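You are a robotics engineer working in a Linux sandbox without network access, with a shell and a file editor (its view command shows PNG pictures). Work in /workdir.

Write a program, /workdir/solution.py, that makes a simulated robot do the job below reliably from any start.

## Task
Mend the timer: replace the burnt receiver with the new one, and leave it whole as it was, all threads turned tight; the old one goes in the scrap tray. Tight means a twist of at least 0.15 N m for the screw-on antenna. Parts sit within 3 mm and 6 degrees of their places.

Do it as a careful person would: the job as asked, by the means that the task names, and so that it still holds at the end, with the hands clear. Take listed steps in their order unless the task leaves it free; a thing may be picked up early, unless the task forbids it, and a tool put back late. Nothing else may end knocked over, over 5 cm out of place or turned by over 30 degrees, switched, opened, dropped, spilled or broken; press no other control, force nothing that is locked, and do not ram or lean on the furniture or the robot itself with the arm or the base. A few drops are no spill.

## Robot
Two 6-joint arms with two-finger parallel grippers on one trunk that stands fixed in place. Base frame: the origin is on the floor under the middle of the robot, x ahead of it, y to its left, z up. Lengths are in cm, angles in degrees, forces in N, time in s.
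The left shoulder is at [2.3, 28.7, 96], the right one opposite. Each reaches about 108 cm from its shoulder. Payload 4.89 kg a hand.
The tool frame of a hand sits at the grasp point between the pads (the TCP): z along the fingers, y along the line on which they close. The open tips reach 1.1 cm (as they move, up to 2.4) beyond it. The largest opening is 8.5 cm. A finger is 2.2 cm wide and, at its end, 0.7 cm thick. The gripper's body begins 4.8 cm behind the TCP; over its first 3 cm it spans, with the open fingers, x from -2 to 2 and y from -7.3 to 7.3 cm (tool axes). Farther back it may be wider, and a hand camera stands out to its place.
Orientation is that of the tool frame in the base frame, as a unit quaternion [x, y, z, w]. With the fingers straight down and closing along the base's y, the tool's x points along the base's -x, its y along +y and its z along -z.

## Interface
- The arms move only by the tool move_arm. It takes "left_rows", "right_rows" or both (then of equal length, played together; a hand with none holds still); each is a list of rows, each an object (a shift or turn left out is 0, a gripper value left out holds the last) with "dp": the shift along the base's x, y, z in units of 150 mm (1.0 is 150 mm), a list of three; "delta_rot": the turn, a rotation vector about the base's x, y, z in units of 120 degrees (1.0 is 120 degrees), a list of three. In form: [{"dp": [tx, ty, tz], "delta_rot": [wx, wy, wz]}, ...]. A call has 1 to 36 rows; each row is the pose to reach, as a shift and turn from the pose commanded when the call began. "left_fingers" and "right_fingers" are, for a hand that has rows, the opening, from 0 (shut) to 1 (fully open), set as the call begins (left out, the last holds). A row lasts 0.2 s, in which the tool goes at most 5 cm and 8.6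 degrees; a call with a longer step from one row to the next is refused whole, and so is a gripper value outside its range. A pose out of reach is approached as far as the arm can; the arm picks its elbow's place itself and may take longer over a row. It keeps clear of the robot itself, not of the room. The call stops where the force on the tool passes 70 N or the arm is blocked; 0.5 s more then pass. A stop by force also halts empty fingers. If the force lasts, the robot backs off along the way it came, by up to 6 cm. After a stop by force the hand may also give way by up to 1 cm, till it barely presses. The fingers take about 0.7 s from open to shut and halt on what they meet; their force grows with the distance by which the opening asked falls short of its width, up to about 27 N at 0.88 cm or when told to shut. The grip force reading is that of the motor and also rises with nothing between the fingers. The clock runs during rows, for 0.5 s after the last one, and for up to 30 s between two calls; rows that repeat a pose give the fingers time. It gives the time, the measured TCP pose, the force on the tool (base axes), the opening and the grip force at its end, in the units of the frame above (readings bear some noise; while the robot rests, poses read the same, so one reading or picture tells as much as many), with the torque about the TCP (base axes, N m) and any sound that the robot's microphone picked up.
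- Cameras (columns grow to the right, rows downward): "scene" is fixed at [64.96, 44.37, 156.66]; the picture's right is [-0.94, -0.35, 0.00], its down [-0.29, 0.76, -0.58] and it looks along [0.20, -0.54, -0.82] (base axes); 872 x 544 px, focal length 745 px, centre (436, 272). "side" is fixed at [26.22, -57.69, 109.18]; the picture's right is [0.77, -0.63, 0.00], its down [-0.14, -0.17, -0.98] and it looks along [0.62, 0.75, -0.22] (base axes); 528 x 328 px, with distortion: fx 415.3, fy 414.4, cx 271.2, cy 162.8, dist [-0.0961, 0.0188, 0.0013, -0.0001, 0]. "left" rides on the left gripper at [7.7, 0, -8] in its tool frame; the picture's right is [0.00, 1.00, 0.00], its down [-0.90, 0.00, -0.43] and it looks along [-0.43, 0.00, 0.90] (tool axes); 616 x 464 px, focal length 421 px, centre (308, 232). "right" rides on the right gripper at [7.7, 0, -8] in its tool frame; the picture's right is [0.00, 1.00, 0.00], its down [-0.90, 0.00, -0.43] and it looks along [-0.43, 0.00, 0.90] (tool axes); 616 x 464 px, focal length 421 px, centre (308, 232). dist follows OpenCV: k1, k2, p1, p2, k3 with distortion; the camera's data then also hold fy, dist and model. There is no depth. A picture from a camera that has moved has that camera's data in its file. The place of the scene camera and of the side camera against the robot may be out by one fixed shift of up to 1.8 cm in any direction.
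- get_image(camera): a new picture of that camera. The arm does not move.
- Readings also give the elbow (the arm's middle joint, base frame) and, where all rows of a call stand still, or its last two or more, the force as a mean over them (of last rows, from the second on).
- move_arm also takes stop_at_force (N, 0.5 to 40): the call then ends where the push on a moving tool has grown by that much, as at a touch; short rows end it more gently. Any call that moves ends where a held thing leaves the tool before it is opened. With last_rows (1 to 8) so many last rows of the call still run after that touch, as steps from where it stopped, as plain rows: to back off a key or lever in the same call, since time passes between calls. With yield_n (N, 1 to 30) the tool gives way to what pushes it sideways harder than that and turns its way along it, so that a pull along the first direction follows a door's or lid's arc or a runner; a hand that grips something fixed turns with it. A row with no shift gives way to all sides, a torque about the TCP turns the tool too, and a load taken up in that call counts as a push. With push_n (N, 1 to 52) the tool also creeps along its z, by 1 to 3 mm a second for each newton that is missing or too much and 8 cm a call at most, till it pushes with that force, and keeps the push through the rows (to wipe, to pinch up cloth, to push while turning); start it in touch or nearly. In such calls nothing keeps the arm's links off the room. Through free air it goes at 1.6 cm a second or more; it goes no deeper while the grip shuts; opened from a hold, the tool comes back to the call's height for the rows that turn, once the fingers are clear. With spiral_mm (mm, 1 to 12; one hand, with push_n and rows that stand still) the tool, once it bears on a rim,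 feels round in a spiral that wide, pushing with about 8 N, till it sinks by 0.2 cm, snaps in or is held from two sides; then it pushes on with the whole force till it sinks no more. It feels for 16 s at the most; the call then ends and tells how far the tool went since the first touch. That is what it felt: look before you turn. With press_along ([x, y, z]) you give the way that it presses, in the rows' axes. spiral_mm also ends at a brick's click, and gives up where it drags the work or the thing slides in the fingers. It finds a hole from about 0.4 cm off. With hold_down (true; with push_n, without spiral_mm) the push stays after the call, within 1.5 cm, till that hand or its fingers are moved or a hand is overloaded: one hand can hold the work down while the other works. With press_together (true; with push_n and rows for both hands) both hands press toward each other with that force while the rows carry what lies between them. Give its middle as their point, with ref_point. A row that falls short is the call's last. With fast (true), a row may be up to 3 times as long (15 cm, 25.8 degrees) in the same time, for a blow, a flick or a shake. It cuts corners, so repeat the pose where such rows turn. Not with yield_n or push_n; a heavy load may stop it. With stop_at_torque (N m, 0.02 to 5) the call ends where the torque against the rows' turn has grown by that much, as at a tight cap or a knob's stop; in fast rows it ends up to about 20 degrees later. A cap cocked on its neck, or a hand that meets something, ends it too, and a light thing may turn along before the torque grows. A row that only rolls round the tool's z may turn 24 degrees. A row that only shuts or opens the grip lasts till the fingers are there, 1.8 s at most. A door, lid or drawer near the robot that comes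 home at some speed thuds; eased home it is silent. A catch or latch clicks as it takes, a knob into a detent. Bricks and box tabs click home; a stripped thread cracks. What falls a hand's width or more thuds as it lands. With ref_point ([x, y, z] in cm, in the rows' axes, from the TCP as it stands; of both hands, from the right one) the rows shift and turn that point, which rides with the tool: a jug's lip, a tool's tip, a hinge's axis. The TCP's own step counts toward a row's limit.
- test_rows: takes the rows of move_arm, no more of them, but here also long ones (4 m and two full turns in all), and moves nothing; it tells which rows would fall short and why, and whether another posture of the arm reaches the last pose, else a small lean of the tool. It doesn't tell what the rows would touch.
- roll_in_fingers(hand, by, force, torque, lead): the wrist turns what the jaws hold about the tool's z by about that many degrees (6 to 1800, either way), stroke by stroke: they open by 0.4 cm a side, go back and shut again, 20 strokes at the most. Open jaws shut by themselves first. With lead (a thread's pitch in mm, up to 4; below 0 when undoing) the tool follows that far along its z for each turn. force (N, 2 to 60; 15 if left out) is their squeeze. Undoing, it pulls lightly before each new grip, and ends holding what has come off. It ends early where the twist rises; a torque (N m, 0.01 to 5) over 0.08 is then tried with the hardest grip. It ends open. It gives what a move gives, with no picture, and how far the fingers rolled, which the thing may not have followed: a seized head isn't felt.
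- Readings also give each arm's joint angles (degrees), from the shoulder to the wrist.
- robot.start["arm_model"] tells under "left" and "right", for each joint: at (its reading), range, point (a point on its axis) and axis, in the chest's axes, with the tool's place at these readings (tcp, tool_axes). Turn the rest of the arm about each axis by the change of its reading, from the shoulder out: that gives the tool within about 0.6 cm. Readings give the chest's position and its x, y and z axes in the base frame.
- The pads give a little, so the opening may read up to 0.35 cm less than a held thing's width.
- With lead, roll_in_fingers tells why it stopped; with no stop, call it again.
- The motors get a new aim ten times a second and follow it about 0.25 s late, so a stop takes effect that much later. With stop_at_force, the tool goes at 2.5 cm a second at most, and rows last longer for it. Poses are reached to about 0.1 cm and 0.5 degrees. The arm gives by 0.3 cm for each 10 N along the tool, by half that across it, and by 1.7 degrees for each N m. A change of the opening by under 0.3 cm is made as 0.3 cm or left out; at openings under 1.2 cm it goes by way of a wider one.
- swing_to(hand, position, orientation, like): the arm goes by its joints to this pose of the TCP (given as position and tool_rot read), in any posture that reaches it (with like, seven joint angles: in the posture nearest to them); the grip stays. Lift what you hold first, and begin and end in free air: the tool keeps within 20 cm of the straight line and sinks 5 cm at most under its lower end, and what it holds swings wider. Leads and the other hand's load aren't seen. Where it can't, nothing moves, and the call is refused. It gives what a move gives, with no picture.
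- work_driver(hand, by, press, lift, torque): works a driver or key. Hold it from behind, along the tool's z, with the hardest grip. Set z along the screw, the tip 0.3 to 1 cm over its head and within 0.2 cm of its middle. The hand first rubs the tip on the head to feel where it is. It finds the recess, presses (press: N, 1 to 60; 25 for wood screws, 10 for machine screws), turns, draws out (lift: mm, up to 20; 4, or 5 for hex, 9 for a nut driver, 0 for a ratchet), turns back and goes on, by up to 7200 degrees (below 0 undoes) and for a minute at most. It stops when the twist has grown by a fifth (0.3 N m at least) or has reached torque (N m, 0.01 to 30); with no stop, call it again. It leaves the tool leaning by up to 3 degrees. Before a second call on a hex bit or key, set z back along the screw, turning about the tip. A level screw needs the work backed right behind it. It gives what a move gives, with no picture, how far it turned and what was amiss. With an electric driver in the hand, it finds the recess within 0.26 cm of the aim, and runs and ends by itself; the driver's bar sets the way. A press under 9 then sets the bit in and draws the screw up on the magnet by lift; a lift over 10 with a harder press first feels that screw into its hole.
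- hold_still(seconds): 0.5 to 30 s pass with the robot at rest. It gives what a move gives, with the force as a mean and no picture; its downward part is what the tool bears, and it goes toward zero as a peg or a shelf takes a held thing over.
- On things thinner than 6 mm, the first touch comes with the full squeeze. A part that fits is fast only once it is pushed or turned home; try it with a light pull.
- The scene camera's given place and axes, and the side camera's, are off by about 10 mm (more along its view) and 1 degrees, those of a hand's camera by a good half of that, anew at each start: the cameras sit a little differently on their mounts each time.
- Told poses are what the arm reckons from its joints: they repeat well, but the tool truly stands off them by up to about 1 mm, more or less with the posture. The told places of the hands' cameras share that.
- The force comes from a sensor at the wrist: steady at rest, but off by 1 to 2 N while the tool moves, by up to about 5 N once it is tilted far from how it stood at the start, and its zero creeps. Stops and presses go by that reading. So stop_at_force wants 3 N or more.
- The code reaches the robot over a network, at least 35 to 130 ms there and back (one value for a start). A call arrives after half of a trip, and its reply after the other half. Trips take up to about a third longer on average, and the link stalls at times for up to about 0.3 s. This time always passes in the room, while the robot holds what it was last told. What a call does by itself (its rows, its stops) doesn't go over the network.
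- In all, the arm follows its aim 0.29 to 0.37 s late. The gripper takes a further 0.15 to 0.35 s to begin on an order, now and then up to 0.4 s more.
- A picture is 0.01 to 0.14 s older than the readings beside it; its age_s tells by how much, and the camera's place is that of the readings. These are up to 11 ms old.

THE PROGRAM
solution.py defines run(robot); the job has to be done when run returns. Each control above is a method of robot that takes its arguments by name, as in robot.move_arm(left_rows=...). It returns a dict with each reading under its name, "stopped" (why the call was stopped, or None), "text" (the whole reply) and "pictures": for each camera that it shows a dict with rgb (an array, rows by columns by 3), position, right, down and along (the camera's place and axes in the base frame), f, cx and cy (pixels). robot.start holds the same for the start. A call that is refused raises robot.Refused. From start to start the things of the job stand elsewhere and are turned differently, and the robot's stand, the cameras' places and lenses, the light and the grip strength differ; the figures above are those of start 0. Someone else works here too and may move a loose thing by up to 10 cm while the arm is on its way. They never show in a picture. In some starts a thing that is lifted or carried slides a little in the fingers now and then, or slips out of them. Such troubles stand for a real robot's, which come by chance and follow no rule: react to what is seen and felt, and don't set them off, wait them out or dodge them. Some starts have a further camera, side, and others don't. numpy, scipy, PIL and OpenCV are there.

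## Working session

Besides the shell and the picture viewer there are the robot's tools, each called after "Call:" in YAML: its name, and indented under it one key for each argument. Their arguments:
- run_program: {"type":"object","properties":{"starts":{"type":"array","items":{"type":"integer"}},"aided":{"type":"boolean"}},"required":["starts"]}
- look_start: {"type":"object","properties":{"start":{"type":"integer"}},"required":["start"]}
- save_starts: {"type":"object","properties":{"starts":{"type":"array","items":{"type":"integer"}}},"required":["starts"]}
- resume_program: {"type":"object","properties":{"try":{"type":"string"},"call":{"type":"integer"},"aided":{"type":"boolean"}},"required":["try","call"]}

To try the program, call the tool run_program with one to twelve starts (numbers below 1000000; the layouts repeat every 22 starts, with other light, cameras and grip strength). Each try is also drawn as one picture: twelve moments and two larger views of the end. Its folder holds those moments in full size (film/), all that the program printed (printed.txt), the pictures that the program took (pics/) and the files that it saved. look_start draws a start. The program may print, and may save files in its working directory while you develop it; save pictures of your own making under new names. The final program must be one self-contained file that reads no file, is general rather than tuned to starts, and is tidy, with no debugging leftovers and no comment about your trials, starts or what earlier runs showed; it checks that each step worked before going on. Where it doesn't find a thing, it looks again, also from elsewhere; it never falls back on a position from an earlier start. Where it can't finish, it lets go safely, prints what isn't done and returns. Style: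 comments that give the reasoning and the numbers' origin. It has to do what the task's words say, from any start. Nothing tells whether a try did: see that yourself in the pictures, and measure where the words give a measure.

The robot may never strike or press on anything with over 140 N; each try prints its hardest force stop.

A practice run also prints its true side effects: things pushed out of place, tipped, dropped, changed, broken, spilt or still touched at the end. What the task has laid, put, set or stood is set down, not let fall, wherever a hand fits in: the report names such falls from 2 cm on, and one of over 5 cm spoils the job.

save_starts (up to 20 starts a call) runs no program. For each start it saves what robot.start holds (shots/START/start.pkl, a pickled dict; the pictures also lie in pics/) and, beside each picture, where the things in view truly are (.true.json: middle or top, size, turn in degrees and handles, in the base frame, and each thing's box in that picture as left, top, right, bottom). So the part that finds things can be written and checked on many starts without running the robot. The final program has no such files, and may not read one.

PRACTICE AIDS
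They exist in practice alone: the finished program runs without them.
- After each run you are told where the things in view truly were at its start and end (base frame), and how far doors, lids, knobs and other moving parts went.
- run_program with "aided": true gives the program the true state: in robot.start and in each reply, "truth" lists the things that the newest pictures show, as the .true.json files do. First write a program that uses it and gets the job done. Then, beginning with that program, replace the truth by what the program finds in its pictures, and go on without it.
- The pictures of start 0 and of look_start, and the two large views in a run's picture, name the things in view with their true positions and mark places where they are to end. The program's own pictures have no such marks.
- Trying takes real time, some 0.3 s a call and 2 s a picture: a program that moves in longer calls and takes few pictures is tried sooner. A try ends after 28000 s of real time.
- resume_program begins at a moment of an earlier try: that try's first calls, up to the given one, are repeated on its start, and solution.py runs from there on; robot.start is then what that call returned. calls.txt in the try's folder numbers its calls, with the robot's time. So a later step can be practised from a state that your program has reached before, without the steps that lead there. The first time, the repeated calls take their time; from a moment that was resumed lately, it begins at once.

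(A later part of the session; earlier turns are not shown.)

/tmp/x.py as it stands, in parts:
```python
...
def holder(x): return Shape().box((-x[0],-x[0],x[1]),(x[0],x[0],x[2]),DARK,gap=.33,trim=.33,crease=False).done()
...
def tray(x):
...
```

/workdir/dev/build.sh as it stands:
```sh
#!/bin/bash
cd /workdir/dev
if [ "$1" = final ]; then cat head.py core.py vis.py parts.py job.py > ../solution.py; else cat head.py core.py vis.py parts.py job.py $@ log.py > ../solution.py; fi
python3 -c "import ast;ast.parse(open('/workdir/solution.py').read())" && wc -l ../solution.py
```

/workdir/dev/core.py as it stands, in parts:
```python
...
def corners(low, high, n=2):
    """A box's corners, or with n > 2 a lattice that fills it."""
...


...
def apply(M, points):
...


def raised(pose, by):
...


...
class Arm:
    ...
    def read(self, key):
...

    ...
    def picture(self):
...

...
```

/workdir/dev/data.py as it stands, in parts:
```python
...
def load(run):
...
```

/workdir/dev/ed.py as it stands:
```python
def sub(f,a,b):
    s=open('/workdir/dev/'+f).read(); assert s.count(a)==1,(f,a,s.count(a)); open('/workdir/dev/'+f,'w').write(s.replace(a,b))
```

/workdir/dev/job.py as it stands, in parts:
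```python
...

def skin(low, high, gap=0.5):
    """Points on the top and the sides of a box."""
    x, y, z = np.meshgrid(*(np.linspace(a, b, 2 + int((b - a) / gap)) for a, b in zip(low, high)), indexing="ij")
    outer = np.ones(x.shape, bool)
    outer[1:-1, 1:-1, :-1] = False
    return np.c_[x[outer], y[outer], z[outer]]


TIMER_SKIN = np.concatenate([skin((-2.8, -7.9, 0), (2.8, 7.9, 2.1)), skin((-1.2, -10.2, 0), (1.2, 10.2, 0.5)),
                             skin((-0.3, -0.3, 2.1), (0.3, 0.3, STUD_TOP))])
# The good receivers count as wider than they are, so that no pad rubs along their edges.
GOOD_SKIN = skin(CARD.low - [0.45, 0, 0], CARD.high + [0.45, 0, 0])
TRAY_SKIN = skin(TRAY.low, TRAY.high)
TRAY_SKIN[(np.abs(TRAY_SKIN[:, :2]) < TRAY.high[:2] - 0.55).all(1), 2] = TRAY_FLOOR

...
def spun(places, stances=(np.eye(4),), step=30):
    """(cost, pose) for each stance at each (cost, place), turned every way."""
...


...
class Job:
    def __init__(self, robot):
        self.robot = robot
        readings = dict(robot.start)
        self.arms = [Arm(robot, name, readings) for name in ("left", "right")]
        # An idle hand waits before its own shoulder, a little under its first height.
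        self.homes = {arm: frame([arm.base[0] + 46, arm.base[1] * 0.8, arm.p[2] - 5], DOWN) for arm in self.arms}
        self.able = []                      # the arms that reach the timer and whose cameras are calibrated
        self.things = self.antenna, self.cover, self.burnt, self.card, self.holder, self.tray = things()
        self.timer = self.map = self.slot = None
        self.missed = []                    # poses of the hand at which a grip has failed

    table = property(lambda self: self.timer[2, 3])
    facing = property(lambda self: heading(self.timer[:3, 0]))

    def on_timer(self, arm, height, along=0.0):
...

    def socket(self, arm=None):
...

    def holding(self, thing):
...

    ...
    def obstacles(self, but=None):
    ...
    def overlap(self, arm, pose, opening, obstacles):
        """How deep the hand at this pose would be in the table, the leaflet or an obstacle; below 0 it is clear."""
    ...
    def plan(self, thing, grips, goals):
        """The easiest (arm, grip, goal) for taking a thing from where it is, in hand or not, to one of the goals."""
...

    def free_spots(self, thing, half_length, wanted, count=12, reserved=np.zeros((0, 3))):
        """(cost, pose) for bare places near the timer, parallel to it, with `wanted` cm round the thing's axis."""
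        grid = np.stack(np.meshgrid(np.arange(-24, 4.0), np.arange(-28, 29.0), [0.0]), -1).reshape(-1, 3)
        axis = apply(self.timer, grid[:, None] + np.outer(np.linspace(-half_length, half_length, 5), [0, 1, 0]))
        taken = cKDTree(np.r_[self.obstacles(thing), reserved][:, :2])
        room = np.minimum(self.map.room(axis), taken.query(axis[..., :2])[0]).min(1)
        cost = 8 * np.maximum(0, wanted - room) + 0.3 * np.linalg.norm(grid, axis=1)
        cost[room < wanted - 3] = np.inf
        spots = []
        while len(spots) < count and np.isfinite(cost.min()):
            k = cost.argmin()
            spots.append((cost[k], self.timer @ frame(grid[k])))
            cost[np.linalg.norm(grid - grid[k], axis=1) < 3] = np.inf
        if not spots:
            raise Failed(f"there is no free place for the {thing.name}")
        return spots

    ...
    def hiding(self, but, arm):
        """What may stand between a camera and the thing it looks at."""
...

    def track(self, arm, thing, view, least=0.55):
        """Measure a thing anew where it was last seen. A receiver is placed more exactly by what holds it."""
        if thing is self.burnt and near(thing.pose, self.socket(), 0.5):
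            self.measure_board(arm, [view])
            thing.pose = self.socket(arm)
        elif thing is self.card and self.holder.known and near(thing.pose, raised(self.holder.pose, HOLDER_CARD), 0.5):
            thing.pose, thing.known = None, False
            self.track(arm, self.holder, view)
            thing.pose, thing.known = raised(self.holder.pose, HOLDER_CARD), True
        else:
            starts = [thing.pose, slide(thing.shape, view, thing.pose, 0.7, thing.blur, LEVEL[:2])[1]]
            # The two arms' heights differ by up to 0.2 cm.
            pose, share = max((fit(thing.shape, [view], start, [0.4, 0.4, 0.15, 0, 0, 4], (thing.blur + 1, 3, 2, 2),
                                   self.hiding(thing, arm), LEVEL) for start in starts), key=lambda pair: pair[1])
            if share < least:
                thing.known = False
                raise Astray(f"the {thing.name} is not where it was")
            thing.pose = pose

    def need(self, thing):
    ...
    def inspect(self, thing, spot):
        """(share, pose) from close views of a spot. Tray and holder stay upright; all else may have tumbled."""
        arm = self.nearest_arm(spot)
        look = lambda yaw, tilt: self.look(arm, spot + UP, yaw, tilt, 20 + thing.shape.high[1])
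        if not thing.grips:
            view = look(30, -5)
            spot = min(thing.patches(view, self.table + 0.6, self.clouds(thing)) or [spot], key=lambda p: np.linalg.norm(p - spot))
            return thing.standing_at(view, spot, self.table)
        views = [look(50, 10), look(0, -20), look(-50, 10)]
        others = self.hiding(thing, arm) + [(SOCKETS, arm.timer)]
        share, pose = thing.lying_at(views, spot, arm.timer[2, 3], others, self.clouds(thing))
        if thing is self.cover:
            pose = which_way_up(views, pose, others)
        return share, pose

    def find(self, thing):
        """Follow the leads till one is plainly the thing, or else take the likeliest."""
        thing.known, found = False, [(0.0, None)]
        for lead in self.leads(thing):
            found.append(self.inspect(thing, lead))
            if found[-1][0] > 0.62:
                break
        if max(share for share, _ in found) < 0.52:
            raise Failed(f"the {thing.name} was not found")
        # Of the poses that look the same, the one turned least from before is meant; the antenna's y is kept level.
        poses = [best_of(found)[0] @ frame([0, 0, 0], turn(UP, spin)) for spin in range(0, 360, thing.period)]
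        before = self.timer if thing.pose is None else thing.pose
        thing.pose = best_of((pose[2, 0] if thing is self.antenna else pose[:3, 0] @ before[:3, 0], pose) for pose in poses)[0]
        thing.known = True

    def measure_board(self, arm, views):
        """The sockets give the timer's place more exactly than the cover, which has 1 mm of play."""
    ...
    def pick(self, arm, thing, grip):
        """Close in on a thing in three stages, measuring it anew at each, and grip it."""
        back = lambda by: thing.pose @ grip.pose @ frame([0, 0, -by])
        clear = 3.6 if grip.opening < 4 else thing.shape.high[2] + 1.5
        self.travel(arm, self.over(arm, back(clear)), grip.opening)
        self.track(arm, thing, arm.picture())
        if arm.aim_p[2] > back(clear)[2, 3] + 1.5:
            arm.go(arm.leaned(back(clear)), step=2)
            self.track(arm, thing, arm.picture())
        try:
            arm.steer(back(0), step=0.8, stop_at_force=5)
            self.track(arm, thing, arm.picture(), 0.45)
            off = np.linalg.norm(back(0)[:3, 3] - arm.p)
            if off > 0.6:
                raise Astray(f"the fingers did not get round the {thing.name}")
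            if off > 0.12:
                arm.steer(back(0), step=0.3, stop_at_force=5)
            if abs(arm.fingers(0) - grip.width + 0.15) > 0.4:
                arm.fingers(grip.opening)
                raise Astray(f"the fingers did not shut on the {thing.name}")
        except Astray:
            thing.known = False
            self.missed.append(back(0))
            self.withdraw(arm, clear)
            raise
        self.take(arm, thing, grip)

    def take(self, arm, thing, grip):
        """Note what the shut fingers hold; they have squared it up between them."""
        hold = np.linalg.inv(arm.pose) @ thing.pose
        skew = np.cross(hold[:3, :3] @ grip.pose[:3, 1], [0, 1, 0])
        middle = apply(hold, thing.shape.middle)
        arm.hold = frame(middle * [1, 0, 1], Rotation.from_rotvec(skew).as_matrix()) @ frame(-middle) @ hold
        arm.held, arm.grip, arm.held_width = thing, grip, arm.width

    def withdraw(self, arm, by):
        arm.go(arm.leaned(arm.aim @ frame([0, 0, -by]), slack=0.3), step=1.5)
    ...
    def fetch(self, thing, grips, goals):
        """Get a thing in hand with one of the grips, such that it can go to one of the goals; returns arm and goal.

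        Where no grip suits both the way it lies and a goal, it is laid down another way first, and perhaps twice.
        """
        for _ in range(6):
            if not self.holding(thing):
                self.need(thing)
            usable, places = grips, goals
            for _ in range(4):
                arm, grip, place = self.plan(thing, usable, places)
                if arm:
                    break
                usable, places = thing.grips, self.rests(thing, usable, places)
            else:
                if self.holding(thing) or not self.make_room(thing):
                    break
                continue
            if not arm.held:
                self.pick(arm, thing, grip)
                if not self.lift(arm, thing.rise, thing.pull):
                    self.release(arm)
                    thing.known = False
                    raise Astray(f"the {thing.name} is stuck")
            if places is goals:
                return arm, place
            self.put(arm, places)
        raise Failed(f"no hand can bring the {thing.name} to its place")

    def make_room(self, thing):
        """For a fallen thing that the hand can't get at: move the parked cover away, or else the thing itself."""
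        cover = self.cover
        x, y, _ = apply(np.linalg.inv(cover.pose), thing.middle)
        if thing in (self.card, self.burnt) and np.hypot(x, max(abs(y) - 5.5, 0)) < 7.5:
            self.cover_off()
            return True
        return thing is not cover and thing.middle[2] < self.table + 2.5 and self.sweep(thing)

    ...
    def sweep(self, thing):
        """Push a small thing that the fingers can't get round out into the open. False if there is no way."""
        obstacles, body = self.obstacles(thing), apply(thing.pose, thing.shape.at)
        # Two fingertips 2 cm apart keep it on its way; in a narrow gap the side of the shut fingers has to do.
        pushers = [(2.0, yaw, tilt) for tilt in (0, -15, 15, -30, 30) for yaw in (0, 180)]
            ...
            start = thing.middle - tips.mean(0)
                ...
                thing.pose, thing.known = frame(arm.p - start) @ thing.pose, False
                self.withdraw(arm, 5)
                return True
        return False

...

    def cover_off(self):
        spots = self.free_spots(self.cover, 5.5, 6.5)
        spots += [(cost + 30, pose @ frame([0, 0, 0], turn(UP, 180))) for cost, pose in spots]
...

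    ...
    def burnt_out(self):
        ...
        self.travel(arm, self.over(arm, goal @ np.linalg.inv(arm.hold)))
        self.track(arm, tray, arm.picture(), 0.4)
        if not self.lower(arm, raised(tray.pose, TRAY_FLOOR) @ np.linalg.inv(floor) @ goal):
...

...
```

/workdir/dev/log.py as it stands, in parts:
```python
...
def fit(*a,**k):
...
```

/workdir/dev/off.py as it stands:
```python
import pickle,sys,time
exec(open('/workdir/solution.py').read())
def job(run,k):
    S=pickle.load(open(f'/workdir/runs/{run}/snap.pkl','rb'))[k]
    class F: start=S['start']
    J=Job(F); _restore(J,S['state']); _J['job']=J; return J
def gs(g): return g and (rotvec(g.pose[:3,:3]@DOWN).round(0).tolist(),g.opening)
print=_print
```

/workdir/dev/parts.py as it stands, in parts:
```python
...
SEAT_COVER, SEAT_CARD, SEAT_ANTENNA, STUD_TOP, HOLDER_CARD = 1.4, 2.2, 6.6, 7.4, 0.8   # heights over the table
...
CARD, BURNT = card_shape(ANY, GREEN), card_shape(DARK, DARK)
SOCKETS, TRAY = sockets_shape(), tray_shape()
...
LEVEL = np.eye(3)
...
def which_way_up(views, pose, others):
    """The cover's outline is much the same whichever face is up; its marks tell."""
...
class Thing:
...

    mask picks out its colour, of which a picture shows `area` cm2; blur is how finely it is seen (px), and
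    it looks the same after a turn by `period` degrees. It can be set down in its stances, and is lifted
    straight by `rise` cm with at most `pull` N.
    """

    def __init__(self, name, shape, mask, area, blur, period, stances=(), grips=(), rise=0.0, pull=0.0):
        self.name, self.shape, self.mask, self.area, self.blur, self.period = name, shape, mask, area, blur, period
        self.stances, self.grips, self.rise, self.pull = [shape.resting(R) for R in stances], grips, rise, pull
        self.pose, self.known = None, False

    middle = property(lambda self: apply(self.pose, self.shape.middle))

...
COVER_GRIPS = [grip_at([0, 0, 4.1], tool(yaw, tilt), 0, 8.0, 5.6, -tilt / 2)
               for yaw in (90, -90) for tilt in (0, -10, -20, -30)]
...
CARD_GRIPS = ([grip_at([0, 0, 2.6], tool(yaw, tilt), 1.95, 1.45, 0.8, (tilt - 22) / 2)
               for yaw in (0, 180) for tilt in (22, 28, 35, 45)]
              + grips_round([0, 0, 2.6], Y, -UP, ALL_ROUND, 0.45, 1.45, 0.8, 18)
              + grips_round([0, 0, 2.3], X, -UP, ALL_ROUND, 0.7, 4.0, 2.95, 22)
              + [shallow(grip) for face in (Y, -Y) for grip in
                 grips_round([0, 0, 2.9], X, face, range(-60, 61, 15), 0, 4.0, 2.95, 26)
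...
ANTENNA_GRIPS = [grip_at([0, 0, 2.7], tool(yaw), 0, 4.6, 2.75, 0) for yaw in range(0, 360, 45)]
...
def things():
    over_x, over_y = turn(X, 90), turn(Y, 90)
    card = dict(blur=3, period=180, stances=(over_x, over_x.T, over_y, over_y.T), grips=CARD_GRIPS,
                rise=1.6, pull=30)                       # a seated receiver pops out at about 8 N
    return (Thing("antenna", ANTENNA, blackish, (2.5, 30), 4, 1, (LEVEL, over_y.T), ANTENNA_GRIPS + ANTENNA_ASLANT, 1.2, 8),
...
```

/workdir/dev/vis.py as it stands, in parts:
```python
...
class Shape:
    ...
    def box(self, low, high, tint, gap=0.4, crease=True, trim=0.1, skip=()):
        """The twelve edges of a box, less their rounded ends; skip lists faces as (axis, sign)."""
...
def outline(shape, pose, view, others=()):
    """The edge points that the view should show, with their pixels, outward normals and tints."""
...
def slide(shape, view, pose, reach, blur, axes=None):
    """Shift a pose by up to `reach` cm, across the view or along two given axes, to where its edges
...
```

```bash
cd /workdir/runs && for s in 26 24; do echo "=== $s"; awk '/INJECT new/{f=1} f' 024_start$s/log.txt | grep -v '^    [lr] .*[0-9] *$\|rests\|STEP find\|measure_board' | grep -v '^   find' | cut -c1-175 | tr '\n' '|' | sed 's/|   pic \([0-9]*\)/ [\1]/g' | tr '|' '\n' | head -42; done
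```

```text
=== 26
INJECT new receiver from [-1.2 -0.6 10.6]
  !! new_in Astray INJ new receiver share 0.96
PRINT Again, since INJ new receiver.
STEP new_in [] snap 8 call 164 [43] [44] [45] [46]
   inspect new receiver spot [81.7  -3.42 75.54] -> share 0.58 at [82.34 -2.87 74.5 ] z [ 0.44  0.9  -0.05] share 0.61 31.7s [47] [48] [49]
   inspect new receiver spot [86.36  4.45 75.54] -> share 0.00 at [83.78  3.62 79.97] z [ 0.06 -0.96 -0.26] share 0.46 30.1s [50] [51] [52] [53] [54] [55] [56]
   track new receiver at [82.3  -2.86 74.49] yaw -25.5 tilt 92.6 ERR [-0.1   0.04  0.09] dyaw -8.5 truetilt 90 share 0.67 0.0s [57]
   track new receiver at [82.33 -2.85 74.49] yaw -26.8 tilt 92.6 ERR [-0.07  0.05  0.09] dyaw -9.8 truetilt 90 share 1.00 0.0s [58]
  !! track Astray the new receiver is not where it was share 0.00
PRINT Again, since the new receiver is not where it was.
STEP new_in [] snap 9 call 204 [59] [60] [61] [62]
   inspect new receiver spot [82.33 -2.85 75.54] -> share 0.55 at [82.37 -2.87 74.42] z [0.43 0.9  0.01] share 0.55 27.6s [63] [64] [65] [66] [67] [68] [69]
   track new receiver at [82.37 -2.88 74.44] yaw -25.1 tilt 89.6 ERR [-0.03  0.02  0.04] dyaw -8.1 truetilt 90 share 0.68 0.0s [70]
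   track new receiver at [82.43 -2.9  74.43] yaw -24.9 tilt 89.6 ERR [0.03 0.   0.03] dyaw -7.9 truetilt 90 share 0.68 0.1s
    r #234 t545.2 n8 {'top_at_force': 5} p[82.38 -2.89 77.48] e[-0.05  0.05  1.12] F[-1.8 -0.5  0.9] Mz0.04 w4.84 stopped in row 7 (right hand): the force on the tool changed  [71]
   track new receiver at [82.41 -2.89 74.46] yaw -25.0 tilt 89.6 ERR [0.01 0.01 0.06] dyaw -8.0 truetilt 90 share 0.63 0.0s
  !! new_in Astray the fingers did not get round the new receiver share 0.68
PRINT Again, since the fingers did not get round the new receiver.
STEP new_in [] snap 10 call 236 [72] [73] [74] [75]
   inspect new receiver spot [82.61 -4.24 75.54] -> share 0.60 at [82.35 -2.87 74.47] z [ 0.44  0.9  -0.05] share 0.60 26.7s [76] [77] [78] [79] [80] [81] [82]
   track new receiver at [82.3  -2.86 74.47] yaw -26.2 tilt 92.8 ERR [-0.1   0.04  0.07] dyaw -9.2 truetilt 90 share 0.68 0.0s [83]
   track new receiver at [82.34 -2.85 74.47] yaw -26.6 tilt 92.8 ERR [-0.06  0.05  0.07] dyaw -9.6 truetilt 90 share 1.00 0.0s [84]
  !! track Astray the new receiver is not where it was share 0.00
PRINT Again, since the new receiver is not where it was.
STEP new_in [] snap 11 call 268 [85] [86] [87] [88]
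   inspect new receiver spot [82.34 -2.85 75.54] -> share 0.55 at [82.33 -2.89 74.41] z [0.43 0.9  0.01] share 0.55 27.3s [89] [90] [91] [92] [93] [94] [95]
   track new receiver at [82.42 -2.88 74.44] yaw -25.2 tilt 89.6 ERR [0.02 0.02 0.04] dyaw -8.2 truetilt 90 share 0.65 0.1s [96]
   track new receiver at [82.44 -2.89 74.43] yaw -24.9 tilt 89.6 ERR [0.04 0.01 0.03] dyaw -7.9 truetilt 90 share 0.67 0.1s
    r #298 t693.8 n8 {'top_at_force': 5} p[82.5  -2.87 77.51] e[0.13 0.   1.1 ] F[-0.4 -0.3  0.6] Mz0.01 w4.84 stopped in row 7 (right hand): the force on the tool changed by  [97]
   track new receiver at [82.41 -2.89 74.49] yaw -24.8 tilt 89.6 ERR [0.01 0.01 0.09] dyaw -7.8 truetilt 90 share 0.64 0.0s
  !! new_in Astray the fingers did not get round the new receiver share 0.67
PRINT Again, since the fingers did not get round the new receiver.
STEP new_in [] snap 12 call 300 [98] [99] [100] [101]
   inspect new receiver spot [82.41 -2.89 75.54] -> share 0.56 at [82.37 -2.85 74.45] z [ 0.44  0.9  -0.04] share 0.56 25.2s [102] [103] [104] [105] [106] [107] [108]
   track new receiver at [82.34 -2.89 74.43] yaw -26.0 tilt 92.2 ERR [-0.06  0.01  0.03] dyaw -9.0 truetilt 90 share 0.68 0.0s [109]
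   track new receiver at [82.38 -2.86 74.44] yaw -26.7 tilt 92.2 ERR [-0.02  0.04  0.04] dyaw -9.7 truetilt 90 share 1.00 0.0s [110]
  !! track Astray the new receiver is not where it was share 0.00
PRINT Again, since the new receiver is not where it was.
PRINT Stopped, since the new receiver is not where it was. Not done: plugging in the new receiver, putting the cover back, screwing the antenna tight.
STEP leave [] snap 12 call 332
=== 24
INJECT new receiver from [-3.8  5.6 10.6]
  !! new_in Astray INJ new receiver share 0.96
PRINT Again, since INJ new receiver.
STEP new_in [] snap 7 call 152 [39] [40] [41] [42]
   inspect new receiver spot [80.55 -3.36 75.52] -> share 0.70 at [80.74 -3.47 75.77] z [ 0.6  -0.2  -0.77] share 0.70 31.6s [43]
   track new receiver at [80.72 -3.45 75.79] yaw 72.0 tilt 140.7 ERR [-0.08  0.05  0.09] dyaw 0.0 truetilt 141 share 0.67 0.0s [44]
   track new receiver at [80.73 -3.46 75.8 ] yaw 71.9 tilt 140.7 ERR [-0.07  0.04  0.1 ] dyaw -0.1 truetilt 141 share 0.72 0.0s [45]
   track new receiver at [80.78 -3.48 75.81] yaw 72.4 tilt 140.7 ERR [-0.02  0.02  0.11] dyaw 0.4 truetilt 141 share 0.76 0.1s
   take right hold [ 1.01 -0.    2.  ] grip [-101. -101.  -42.] 4.0 share 0.00 0.0s [46]
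   measure_hold hold [ 0.99 -0.01  1.97] new receiver at [83.45 19.03 79.99] yaw 179.9 tilt 90.1 ERR [-0.05 -0.17  0.39] dyaw 2.9 truetilt 95 share 0.47 0.1s
    r #172 t345.7 n14 {'top_at_force': 3.5} p[83.45 18.37 76.99] e[0.04 0.   1.69] F[ 0.6  2.6 -0.5] Mz0.03 w3.01 stopped in row 13 (right hand): the force on the tool changed [47]
   track new receiver at [83.44 19.17 74.43] yaw -179.9 tilt 90.0 ERR [-0.06  0.07  0.03] dyaw 0.1 truetilt 90 share 0.83 0.1s
   put done share 0.83 0.3s [48]
   track new receiver at [83.48 19.17 74.39] yaw -179.9 tilt 90.0 ERR [-0.02  0.07 -0.01] dyaw 0.1 truetilt 90 share 0.82 0.0s [49]
   track new receiver at [83.47 19.16 74.36] yaw 179.9 tilt 90.0 ERR [-0.03  0.06 -0.04] dyaw -0.1 truetilt 90 share 0.82 0.0s [50]
   track new receiver at [83.5  19.16 74.29] yaw 180.0 tilt 90.0 ERR [ 0.    0.06 -0.11] dyaw -0.0 truetilt 90 share 0.78 0.1s
   take left hold [-0.14  0.    3.48] grip [-24. -24. -88.] 4.0 share 0.00 0.0s [51]
   measure_hold hold [-0.15 -0.    3.5 ] new receiver at [87.4  -7.66 84.58] yaw 0.0 tilt 0.6 ERR [ 0.   -0.06 -0.02] dyaw 0.0 truetilt 5 share 0.67 0.1s [52]
   measure_hold hold [-0.16 -0.    3.51] new receiver at [87.5  -7.56 80.71] yaw 0.1 tilt 0.5 ERR [ 0.   -0.06  0.01] dyaw 0.1 truetilt 4 share 0.77 0.1s [53]
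   measure_hold hold [-0.14  0.    3.5 ] new receiver at [87.5  -7.59 79.26] yaw 0.6 tilt 0.5 ERR [-0.    0.01  0.06] dyaw 0.6 truetilt 3 share 0.70 0.1s
    l #195 t392.7 n3 {'push_n': 26, 'spiral_mm': 3, 'press_along': ''} p[87.67 -5.52 81.05] e[ 0.13  0.35 -1.08] F[-1.3 -1.   8. ] Mz-0.06 w3.01 stopped in row 3 (left hand):  [54] [55]
  !! new_in Astray the new receiver is not home share 0.91
PRINT Again, since the new receiver is not home.
STEP new_in [] snap 8 call 201 [56] [57] [58] [59]
   inspect new receiver spot [87.52 -7.51 75.52] -> share 0.72 at [87.54 -7.28 78.67] z [0.03 0.12 0.99] share 0.72 28.5s [60]
   track new receiver at [87.6  -7.24 78.67] yaw -2.3 tilt 7.2 ERR [0.   0.16 0.07] dyaw 0.7 truetilt 7 share 0.95 0.1s [61]
   track new receiver at [87.59 -7.22 78.66] yaw -2.4 tilt 7.2 ERR [-0.01  0.18  0.06] dyaw 0.6 truetilt 7 share 0.76 0.0s [62]
  !! track Astray the new receiver is not where it was share 0.00
PRINT Again, since the new receiver is not where it was.
STEP new_in [] snap 9 call 218 [63] [64] [65] [66]
   inspect new receiver spot [87.59 -7.22 75.52] -> share 0.80 at [87.52 -7.29 78.7 ] z [0.03 0.12 0.99] share 0.80 26.5s [67]
   track new receiver at [87.52 -7.35 78.7 ] yaw -2.5 tilt 7.1 ERR [-0.08  0.05  0.1 ] dyaw 0.5 truetilt 7 share 0.79 0.1s [68]
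   track new receiver at [87.53 -7.3  78.68] yaw -2.6 tilt 7.1 ERR [-0.07  0.1   0.08] dyaw 0.4 truetilt 7 share 0.73 0.1s
   take right hold [0.14 0.   2.01] grip [ 18. -18.  89.] 4.0 share 0.00 0.0s [69]
   measure_hold hold [ 0.09 -0.01  1.99] new receiver at [87.41 -7.59 84.65] yaw 0.2 tilt 0.6 ERR [-0.09  0.11  0.05] dyaw 0.2 truetilt 0 share 0.77 0.1s [70]
   measure_hold hold [ 0.1  -0.01  2.  ] new receiver at [87.44 -7.54 80.75] yaw 0.3 tilt 0.5 ERR [-0.06  0.06  0.05] dyaw 0.3 truetilt 1 share 0.77 0.1s [71]
   measure_hold hold [ 0.1  -0.01  2.  ] new receiver at [87.42 -7.5  79.21] yaw -0.1 tilt 0.3 ERR [-0.08  0.1   0.01] dyaw -0.1 truetilt 0 share 0.61 0.1s
    r #242 t527.7 n3 {'push_n': 26, 'spiral_mm': 3, 'press_along': ''} p[87.47 -8.27 80.01] e[ 0.   -0.06 -0.89] F[-0.9  1.6  9.4] Mz-0.01 w3.01 stopped in row 3 (right hand): [72] [73]
   new_in RESULT new receiver at [87.47 -7.56 78.16] yaw 0.3 tilt 0.2 ERR [-0.03  0.04  0.06] dyaw 0.3 truetilt 1 share 0.88 27.7s
```

```bash
cd /workdir/dev && python3 data.py 024_start26 3 0.62 60 61 62 70 71 58
```

```text
(no output)
```

View /tmp/a.png

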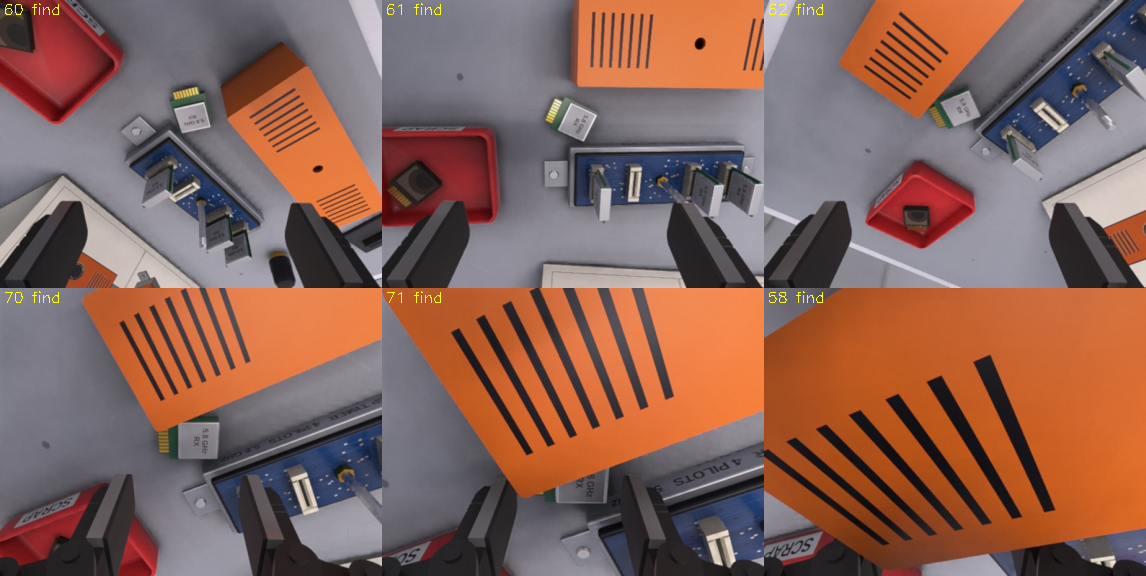

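```bash
cd /workdir/runs && for s in 31 33 34; do echo "=== $s"; awk '/INJECT burnt/{f=1} /STEP new_in/{f=0} f' 024_start$s/log.txt | grep -v 'rests\|STEP find\|measure_board\|scrap tray\|PRINT\|^   find' | awk '!/^    [lr] / || /stopped/ || /fingers.: 0.0/' | cut -c1-165 | tr '\n' '|' | sed 's/|   pic \([0-9]*\)/ [\1]/g' | tr '|' '\n' | head -$([ $s = 31 ] && echo 8 || echo 22); done
```

```text
=== 31
INJECT burnt receiver from [-0.1 -7.2 10.6]
  !! burnt_out Astray INJ burnt receiver share 0.92
STEP burnt_out [] snap 5 call 111 [23] [24] [25] [26] [27] [28]
   inspect burnt receiver spot [66.69 -5.06 75.55] -> share 0.70 at [66.25 -5.45 75.46] z [0.99 0.14 0.01] share 0.70 29.4s [29]
   track burnt receiver at [66.22 -5.51 75.48] yaw 81.4 tilt 89.6 ERR [ 0.02 -0.11 -0.02] dyaw -16.6 truetilt 90 share 0.57 0.0s [30]
  !! track Astray the burnt receiver is not where it was share 0.48
STEP burnt_out [] snap 6 call 128 [31] [32] [33] [34] [35] [36]
   inspect burnt receiver spot [66.27 -4.91 75.55] -> share 0.69 at [66.28 -5.45 75.49] z [0.99 0.14 0.  ] share 0.69 28.0s [37]
=== 33
INJECT burnt receiver from [-0.2 -9.6 10.6]
  !! burnt_out Astray INJ burnt receiver share 0.99
STEP burnt_out [] snap 5 call 109 [23] [24] [25] [26] [27] [28]
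   inspect burnt receiver spot [ 80.42 -15.14  75.49] -> share 0.73 at [ 80.96 -14.63  74.54] z [-0.07 -1.   -0.06] share 0.73 27.6s [29]
  !! track Astray the burnt receiver is not where it was share 0.47
STEP burnt_out [] snap 6 call 123 [30] [31] [32] [33] [34] [35]
   inspect burnt receiver spot [ 80.26 -15.12  75.49] -> share 0.75 at [ 80.95 -14.63  74.53] z [-0.07 -1.   -0.05] share 0.75 29.5s [36]
   track burnt receiver at [ 80.92 -14.67  74.51] yaw -3.4 tilt 93.1 ERR [ 0.02 -0.17  0.11] dyaw 1.6 truetilt 90 share 0.57 0.1s [37]
   track burnt receiver at [ 80.98 -14.68  74.46] yaw -2.9 tilt 93.1 ERR [ 0.08 -0.18  0.06] dyaw 2.1 truetilt 90 share 0.61 0.1s [38]
   track burnt receiver at [ 80.98 -14.7   74.43] yaw -2.7 tilt 93.1 ERR [ 0.08 -0.2   0.03] dyaw 2.3 truetilt 90 share 0.53 0.1s
    r #142 t295.4 n1 {'ight_fingers': 0.0} p[ 81.21 -14.81  76.83] e[ 0.06 -0.01  0.39] F[-0.8 -0.8  4.8] Mz0.0 w2.61  
  !! burnt_out Astray the fingers did not shut on the burnt receiver share 0.96
STEP burnt_out [] snap 7 call 144 [39] [40] [41] [42] [43] [44]
   inspect burnt receiver spot [ 80.31 -14.49  75.49] -> share 0.73 at [ 80.9  -14.08  74.49] z [-0.02 -1.   -0.04] share 0.73 28.7s [45]
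   track burnt receiver at [ 80.88 -14.14  74.5 ] yaw -1.6 tilt 92.3 ERR [ 0.08 -0.14  0.1 ] dyaw 0.4 truetilt 90 share 0.61 0.1s [46]
  !! track Astray the burnt receiver is not where it was share 0.54
STEP burnt_out [] snap 8 call 161 [47] [48] [49] [50] [51] [52]
   inspect burnt receiver spot [ 80.19 -14.82  75.49] -> share 0.73 at [ 80.89 -14.09  74.56] z [-0.02 -1.   -0.04] share 0.73 30.2s [53]
   track burnt receiver at [ 80.9  -14.09  74.61] yaw -1.5 tilt 92.6 ERR [ 0.1  -0.09  0.21] dyaw 0.5 truetilt 90 share 0.57 0.0s [54]
   track burnt receiver at [ 80.89 -14.08  74.65] yaw -1.7 tilt 92.6 ERR [ 0.09 -0.08  0.25] dyaw 0.3 truetilt 90 share 0.66 0.0s [55]
   track burnt receiver at [ 80.84 -14.    74.78] yaw -1.1 tilt 92.6 ERR [ 0.04 -0.    0.38] dyaw 0.9 truetilt 90 share 0.53 0.1s
    r #182 t403.0 n1 {'ight_fingers': 0.0} p[ 81.7  -14.13  77.  ] e[0.09 0.04 0.15] F[-0.2 -0.9  1.7] Mz0.01 w2.52  
=== 34
INJECT burnt receiver from [ 0.4 -6.8 10.6]
  !! burnt_out Astray INJ burnt receiver share 0.93
STEP burnt_out [] snap 5 call 111 [23] [24] [25] [26] [27] [28]
   inspect burnt receiver spot [70.91  1.19 75.55] -> share 0.56 at [71.85 -2.93 74.51] z [-0.33  0.94 -0.04] share 0.56 30.0s [29] [30] [31]
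   inspect burnt receiver spot [77.96  3.07 75.55] -> share 0.42 at [71.82 -1.94 75.78] z [-0.34  0.23 -0.91] share 0.42 28.9s [32] [33] [34] [35]
   inspect burnt receiver spot [71.95 -2.22 75.55] -> share 0.68 at [71.89 -3.05 74.43] z [-0.33  0.94 -0.01] share 0.68 30.7s [36]
   track burnt receiver at [71.92 -3.03 74.47] yaw 19.4 tilt 90.7 ERR [ 0.12 -0.13  0.07] dyaw 19.4 truetilt 90 share 0.68 0.0s [37]
   track burnt receiver at [71.92 -3.04 74.52] yaw 19.1 tilt 90.7 ERR [ 0.12 -0.14  0.12] dyaw 19.1 truetilt 90 share 0.67 0.1s
    r #145 t353.4 n8 {'top_at_force': 5} p[72.87 -2.68 78.64] e[0.5  0.09 1.91] F[0.8 1.1 1.4] Mz0.03 w4.83 stopped in row 6 (right hand): the force on the tool chan [38]
   track burnt receiver at [71.9  -3.04 74.49] yaw 19.4 tilt 90.7 ERR [ 0.1  -0.14  0.09] dyaw -17.6 truetilt 90 share 0.60 0.0s
  !! burnt_out Astray the fingers did not get round the burnt receiver share 0.90
STEP burnt_out [] snap 6 call 147 [39] [40] [41] [42] [43] [44]
   inspect burnt receiver spot [71.59 -2.82 75.55] -> share 0.68 at [71.92 -3.05 74.43] z [-0.32  0.95  0.02] share 0.68 29.2s
STEP cover_off [] snap 7 call 160 [45]
   track cover at [66.58  5.94 76.69] yaw -0.3 tilt 0.0 ERR [ 0.08 -0.06  0.09] dyaw -0.3 truetilt 0 share 1.00 0.0s [46]
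   track cover at [66.57  5.94 76.71] yaw -0.3 tilt 0.0 ERR [ 0.07 -0.06  0.11] dyaw -0.3 truetilt 0 share 1.00 0.0s
    r #165 t411.6 n1 {'ight_fingers': 0.0} p[66.58  5.9  78.21] e[ 0.01 -0.02  0.07] F[0.2 0.3 0.6] Mz0.01 w5.59  
   take right hold [-0.05  0.    1.5 ] grip [ 0.  0. 90.] 8.0 share 0.00 0.0s [47]
   measure_hold hold [-0.04  0.01  1.5 ] cover at [65.6   6.94 82.15] yaw -0.2 tilt 0.2 ERR [ 0.1  -0.06  0.05] dyaw -0.2 truetilt 0 share 0.70 0.1s
    r #169 t419.7 n14 {'top_at_force': 3.5} p[65.61  6.88 78.19] e[0.02 0.01 1.23] F[ 0.4 -0.1  1.3] Mz-0.02 w5.59 stopped in row 14 (right hand): the force on the t [48]
   track cover at [65.58  6.85 76.68] yaw -0.3 tilt 0.0 ERR [ 0.08 -0.05  0.08] dyaw -0.3 truetilt 0 share 1.00 0.0s
   put done share 1.00 0.2s [49]
```

```bash
cd /workdir/dev && python3 - <<'E'
from ed import sub
sub('job.py','''def skin(low, high, gap=0.5):
    """Points on the top and the sides of a box."""
    x, y, z = np.meshgrid(*(np.linspace(a, b, 2 + int((b - a) / gap)) for a, b in zip(low, high)), indexing="ij")''','''def skin(low, high, wider=0.3, gap=0.5):
    """Points on the top and the sides of a box, which is widened since a finger's corner fits between them."""
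    low, high = np.subtract(low, [wider, wider, 0]), np.add(high, [wider, wider, 0])
    x, y, z = np.meshgrid(*(np.linspace(a, b, 2 + int((b - a) / gap)) for a, b in zip(low, high)), indexing="ij")''')
sub('job.py','''skin((-0.3, -0.3, 2.1), (0.3, 0.3, STUD_TOP))])''','''skin((-0.3, -0.3, 2.1), (0.3, 0.3, STUD_TOP), 0)])''')
sub('job.py','''GOOD_SKIN = skin(CARD.low - [0.45, 0, 0], CARD.high + [0.45, 0, 0])''','''GOOD_SKIN = skin(CARD.low - [0.45, 0, 0], CARD.high + [0.45, 0, 0], 0)''')
sub('job.py','''    def track(self, arm, thing, view, least=0.55):
        """Measure a thing anew where it was last seen. A receiver is placed more exactly by what holds it."""
''','''    def track(self, arm, thing, view, leeway=0.0):
        """Measure a thing anew where it was last seen. A receiver is placed more exactly by what holds it."""
''')
sub('job.py','''        else:
            starts = [thing.pose, slide(thing.shape, view, thing.pose, 0.7, thing.blur, LEVEL[:2])[1]]
            # The two arms' heights differ by up to 0.2 cm.
            pose, share = max((fit(thing.shape, [view], start, [0.4, 0.4, 0.15, 0, 0, 4], (thing.blur + 1, 3, 2, 2),
                                   self.hiding(thing, arm), LEVEL) for start in starts), key=lambda pair: pair[1])
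            if share < least:
''','''        else:
            shape, others = thing.shape, self.hiding(thing, arm)
            if len(outline(shape, thing.pose, view, others)[0]) < 15:
                return                                   # it is hidden from here
            starts = [thing.pose, slide(shape, view, thing.pose, 0.7, thing.blur, LEVEL[:2])[1]]
            # The two arms' heights differ by up to 0.2 cm, which only a large thing shows by its size.
            spread = [0.4, 0.4, 0.02 * shape.high[1], 0, 0, 4]
            pose, share = max((fit(shape, [view], start, spread, (thing.blur + 1, 3, 2, 2), others, LEVEL) for start in starts),
                              key=lambda pair: pair[1])
            if share < thing.least - leeway:
''')
sub('job.py','''self.track(arm, thing, arm.picture(), 0.45)''','''self.track(arm, thing, arm.picture(), 0.1)''')
sub('job.py','''self.track(arm, tray, arm.picture(), 0.4)''','''self.track(arm, tray, arm.picture(), 0.15)''')
sub('parts.py','''    it looks the same after a turn by `period` degrees. It can be set down in its stances, and is lifted
    straight by `rise` cm with at most `pull` N.
    """

    def __init__(self, name, shape, mask, area, blur, period, stances=(), grips=(), rise=0.0, pull=0.0):
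''','''    it looks the same after a turn by `period` degrees. Where it is, at least the share `least` of its edges shows.
    It can be set down in its stances, and is lifted straight by `rise` cm with at most `pull` N.
    """

    def __init__(self, name, shape, mask, area, blur, period, stances=(), grips=(), rise=0.0, pull=0.0, least=0.55):
''')
sub('parts.py','''        self.pose, self.known = None, False

    middle''','''        self.least, self.pose, self.known = least, None, False

    middle''')
sub('parts.py','''grips=CARD_GRIPS,
                rise=1.6''','''grips=CARD_GRIPS, least=0.4,
                rise=1.6''')
sub('job.py','''        thing.known = True

    def measure_board''','''        thing.known = True

    def measure_board''')
sub('job.py','''            pose = which_way_up(views, pose, others)
        return share, pose''','''            pose = which_way_up(views, pose, others)
        gap = apply(pose, thing.shape.at)[:, 2].min() - arm.timer[2, 3]
        return share, raised(pose, -gap) if abs(gap) < 0.3 else pose''')
sub('job.py','''            if not self.holding(thing):
                self.need(thing)
            usable, places''','''            if not self.holding(thing):
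                self.need(thing)
                if len(self.missed) > 1 and self.make_room(thing):
                    continue
            usable, places''')
sub('job.py','''        arm.held, arm.grip, arm.held_width = thing, grip, arm.width
''','''        arm.held, arm.grip, arm.held_width = thing, grip, arm.width
        self.missed = []
''')
sub('job.py','''            self.cover_off()
            return True''','''            self.cover_off(thing.middle + corners([-4, -4, 0], [4, 4, 0], 5))
            return True''')
sub('job.py','''                self.withdraw(arm, 5)
                return True
        return False''','''                self.missed = []
                self.withdraw(arm, 5)
                return True
        return False''')
sub('job.py','''    def cover_off(self):
        spots = self.free_spots(self.cover, 5.5, 6.5)''','''    def cover_off(self, reserved=NOWHERE):
        spots = self.free_spots(self.cover, 5.5, 6.5, reserved=reserved)''')
sub('job.py','''reserved=np.zeros((0, 3))):''','''reserved=NOWHERE):''')
sub('job.py','''TRAY_SKIN = skin(TRAY.low, TRAY.high)
''','''NOWHERE = np.zeros((0, 3))
TRAY_SKIN = skin(TRAY.low, TRAY.high)
''')
sub('job.py','''poses of the hand at which a grip has failed''','''poses of the hand at which a grip has failed since the last good one''')
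E
grep -n "TRAY_SKIN" job.py; ./build.sh; python3 - <<'E'
exec(open('/workdir/dev/off.py').read())
print(np.unique(TRAY_SKIN[:,0].round(2)),np.unique(TRAY_SKIN[:,1].round(2)))
E
```

```text
25:TRAY_SKIN = skin(TRAY.low, TRAY.high)
26:TRAY_SKIN[(np.abs(TRAY_SKIN[:, :2]) < TRAY.high[:2] - 0.55).all(1), 2] = TRAY_FLOOR
125:        points += [apply(thing.pose, TRAY_SKIN if thing is self.tray else skin(thing.shape.low, thing.shape.high))
1780 ../solution.py
[-4.28 -3.8  -3.33 -2.85 -2.38 -1.9  -1.43 -0.95 -0.48  0.    0.48  0.95  1.43  1.9   2.38  2.85  3.33  3.8   4.28] [-5.11 -4.62 -4.14 -3.65 -3.16 -2.68 -2.19 -1.7  -1.22 -0.73 -0.24  0.24  0.73  1.22  1.7   2.19  2.68  3.16  3.65  4.14  4.62  5.11]
```

```bash
cd /workdir/dev && python3 - <<'E'
from ed import sub
sub('job.py','TRAY.high[:2] - 0.55','TRAY.high[:2] - 0.75')
E
./build.sh; cat > te.py <<'E'
# offline: everyday plans at the snapshots of earlier runs
exec(open('/workdir/dev/off.py').read())
import glob,os
for d in sorted(glob.glob('/workdir/runs/'+sys.argv[1])):
    run=os.path.basename(d); S=pickle.load(open(d+'/snap.pkl','rb')); out=[]; seen=set()
    for k,s in enumerate(S):
        if s['step'] in seen or s['step'] not in('cover_off','burnt_out','cover_on','antenna_on','new_in'): continue
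        seen.add(s['step']); J=job(run,k)
        if s['step']=='cover_off': t=J.cover; G=t.grips; goals=J.free_spots(t,5.5,6.5)
        elif s['step']=='burnt_out': t=J.burnt; G=t.grips; goals=spun([(0,raised(J.tray.pose,.4))],[np.eye(4)]+t.stances)
        elif s['step']=='new_in': t=J.card; t.pose,t.known=raised(J.holder.pose,.8),True; G=t.grips; goals=spun([(0,J.socket())],step=180)
        elif s['step']=='cover_on': t=J.cover; G=COVER_GRIPS; goals=[(0,J.on_timer(None,SEAT_COVER))]
        else: t=J.antenna; G=ANTENNA_GRIPS; goals=spun([(0,J.on_timer(None,SEAT_ANTENNA))],step=45)
        a,g,goal=J.plan(t,G,goals)
        if not a: out.append(s['step']+' NONE'); continue
        ob=J.obstacles(t); ov=[max(J.overlap(a,P@g.pose,o,ob) for o in (g.opening,g.width)) for P in (t.pose,goal)]
        out.append(f"{s['step'][:7]} {a.name[0]}{g.cost:.0f} {ov[0]:.2f}/{ov[1]:.2f}")
    print(run,' | '.join(out))
E
python3 te.py '01[68]_*'
```

```text
1780 ../solution.py
016_start0 cover_o l0 -1.11/-1.86
016_start1 cover_o l0 -1.11/-1.86 | burnt_o r0 -0.17/-0.88 | new_in r0 -1.61/-0.17 | cover_o r0 -1.88/-0.95 | antenna r0 -0.36/-0.34
016_start10 cover_o l0 -1.11/-1.86 | burnt_o r0 -0.18/-1.20 | new_in r0 -1.61/-0.17 | cover_o l0 -1.91/-0.93 | antenna r0 -0.36/-0.23
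016_start11 cover_o r5 -0.86/-2.01 | burnt_o r0 -0.19/-1.20 | new_in r0 -1.61/-0.17 | cover_o r5 -2.02/-0.86 | antenna r0 -0.36/-0.34
016_start12 cover_o r0 -1.11/-1.86 | burnt_o l0 -0.18/-0.88 | new_in l0 -1.61/-0.17 | cover_o r0 -1.86/-0.89 | antenna l0 -0.36/-0.34
016_start2 cover_o r5 -0.86/-1.86 | burnt_o r0 -0.17/-1.43 | new_in l0 -1.61/-0.17 | cover_o r5 -1.78/-0.86 | antenna r0 -0.36/-0.34
016_start4 cover_o l5 -0.86/-1.86 | burnt_o l0 -0.16/-1.13 | new_in l0 -1.61/-0.17 | cover_o l5 -1.91/-0.99 | antenna l0 -0.36/-0.41
016_start5 cover_o l0 -1.11/-1.86 | burnt_o l0 -0.16/-1.13 | new_in r0 -1.61/-0.18 | cover_o l0 -1.89/-0.98 | antenna l0 -0.36/-0.31
016_start6 cover_o l0 -1.11/-1.86 | burnt_o l0 -0.16/-1.13 | new_in r0 -1.61/-0.17 | cover_o l0 -1.82/-0.98 | antenna l0 -0.36/-0.25
016_start7 cover_o l0 -1.11/-2.17
016_start8 cover_o r10 -0.86/-1.86 | burnt_o r0 -0.17/-1.20 | new_in l0 -1.61/-0.18 | cover_o r10 -1.90/-0.86 | antenna l0 -0.36/-0.32
016_start9 cover_o r0 -1.11/-1.86 | burnt_o l0 -0.20/-1.13 | new_in r0 -1.61/-0.17 | cover_o r0 -1.89/-0.99 | antenna l0 -0.36/-0.36
018_start13 cover_o r5 -0.86/-1.86 | burnt_o r0 -0.18/-1.43 | new_in r0 -1.61/-0.17 | cover_o r5 -1.91/-0.86 | antenna r0 -0.36/-0.35
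018_start16 cover_o r0 -1.11/-2.17 | burnt_o l0 -0.18/-0.88
018_start17 cover_o l0 -1.11/-1.86 | burnt_o l0 -0.18/-1.13
018_start18 cover_o r10 -0.86/-1.91 | burnt_o r0 -0.20/-1.43
018_start19 cover_o l0 -1.11/-1.86 | burnt_o l0 -0.15/-0.88 | new_in l0 -1.61/-0.18
018_start20 cover_o l0 -1.11/-1.86 | burnt_o l0 -0.15/-1.13 | new_in l0 -1.61/-0.18 | cover_o l0 -1.80/-0.94 | antenna l0 -0.39/-0.40
018_start21 cover_o l5 -0.86/-1.86 | burnt_o l0 -0.18/-1.13 | new_in l0 -1.61/-0.17
018_start36 cover_o r0 -1.11/-2.17 | burnt_o r0 -0.18/-1.13
```

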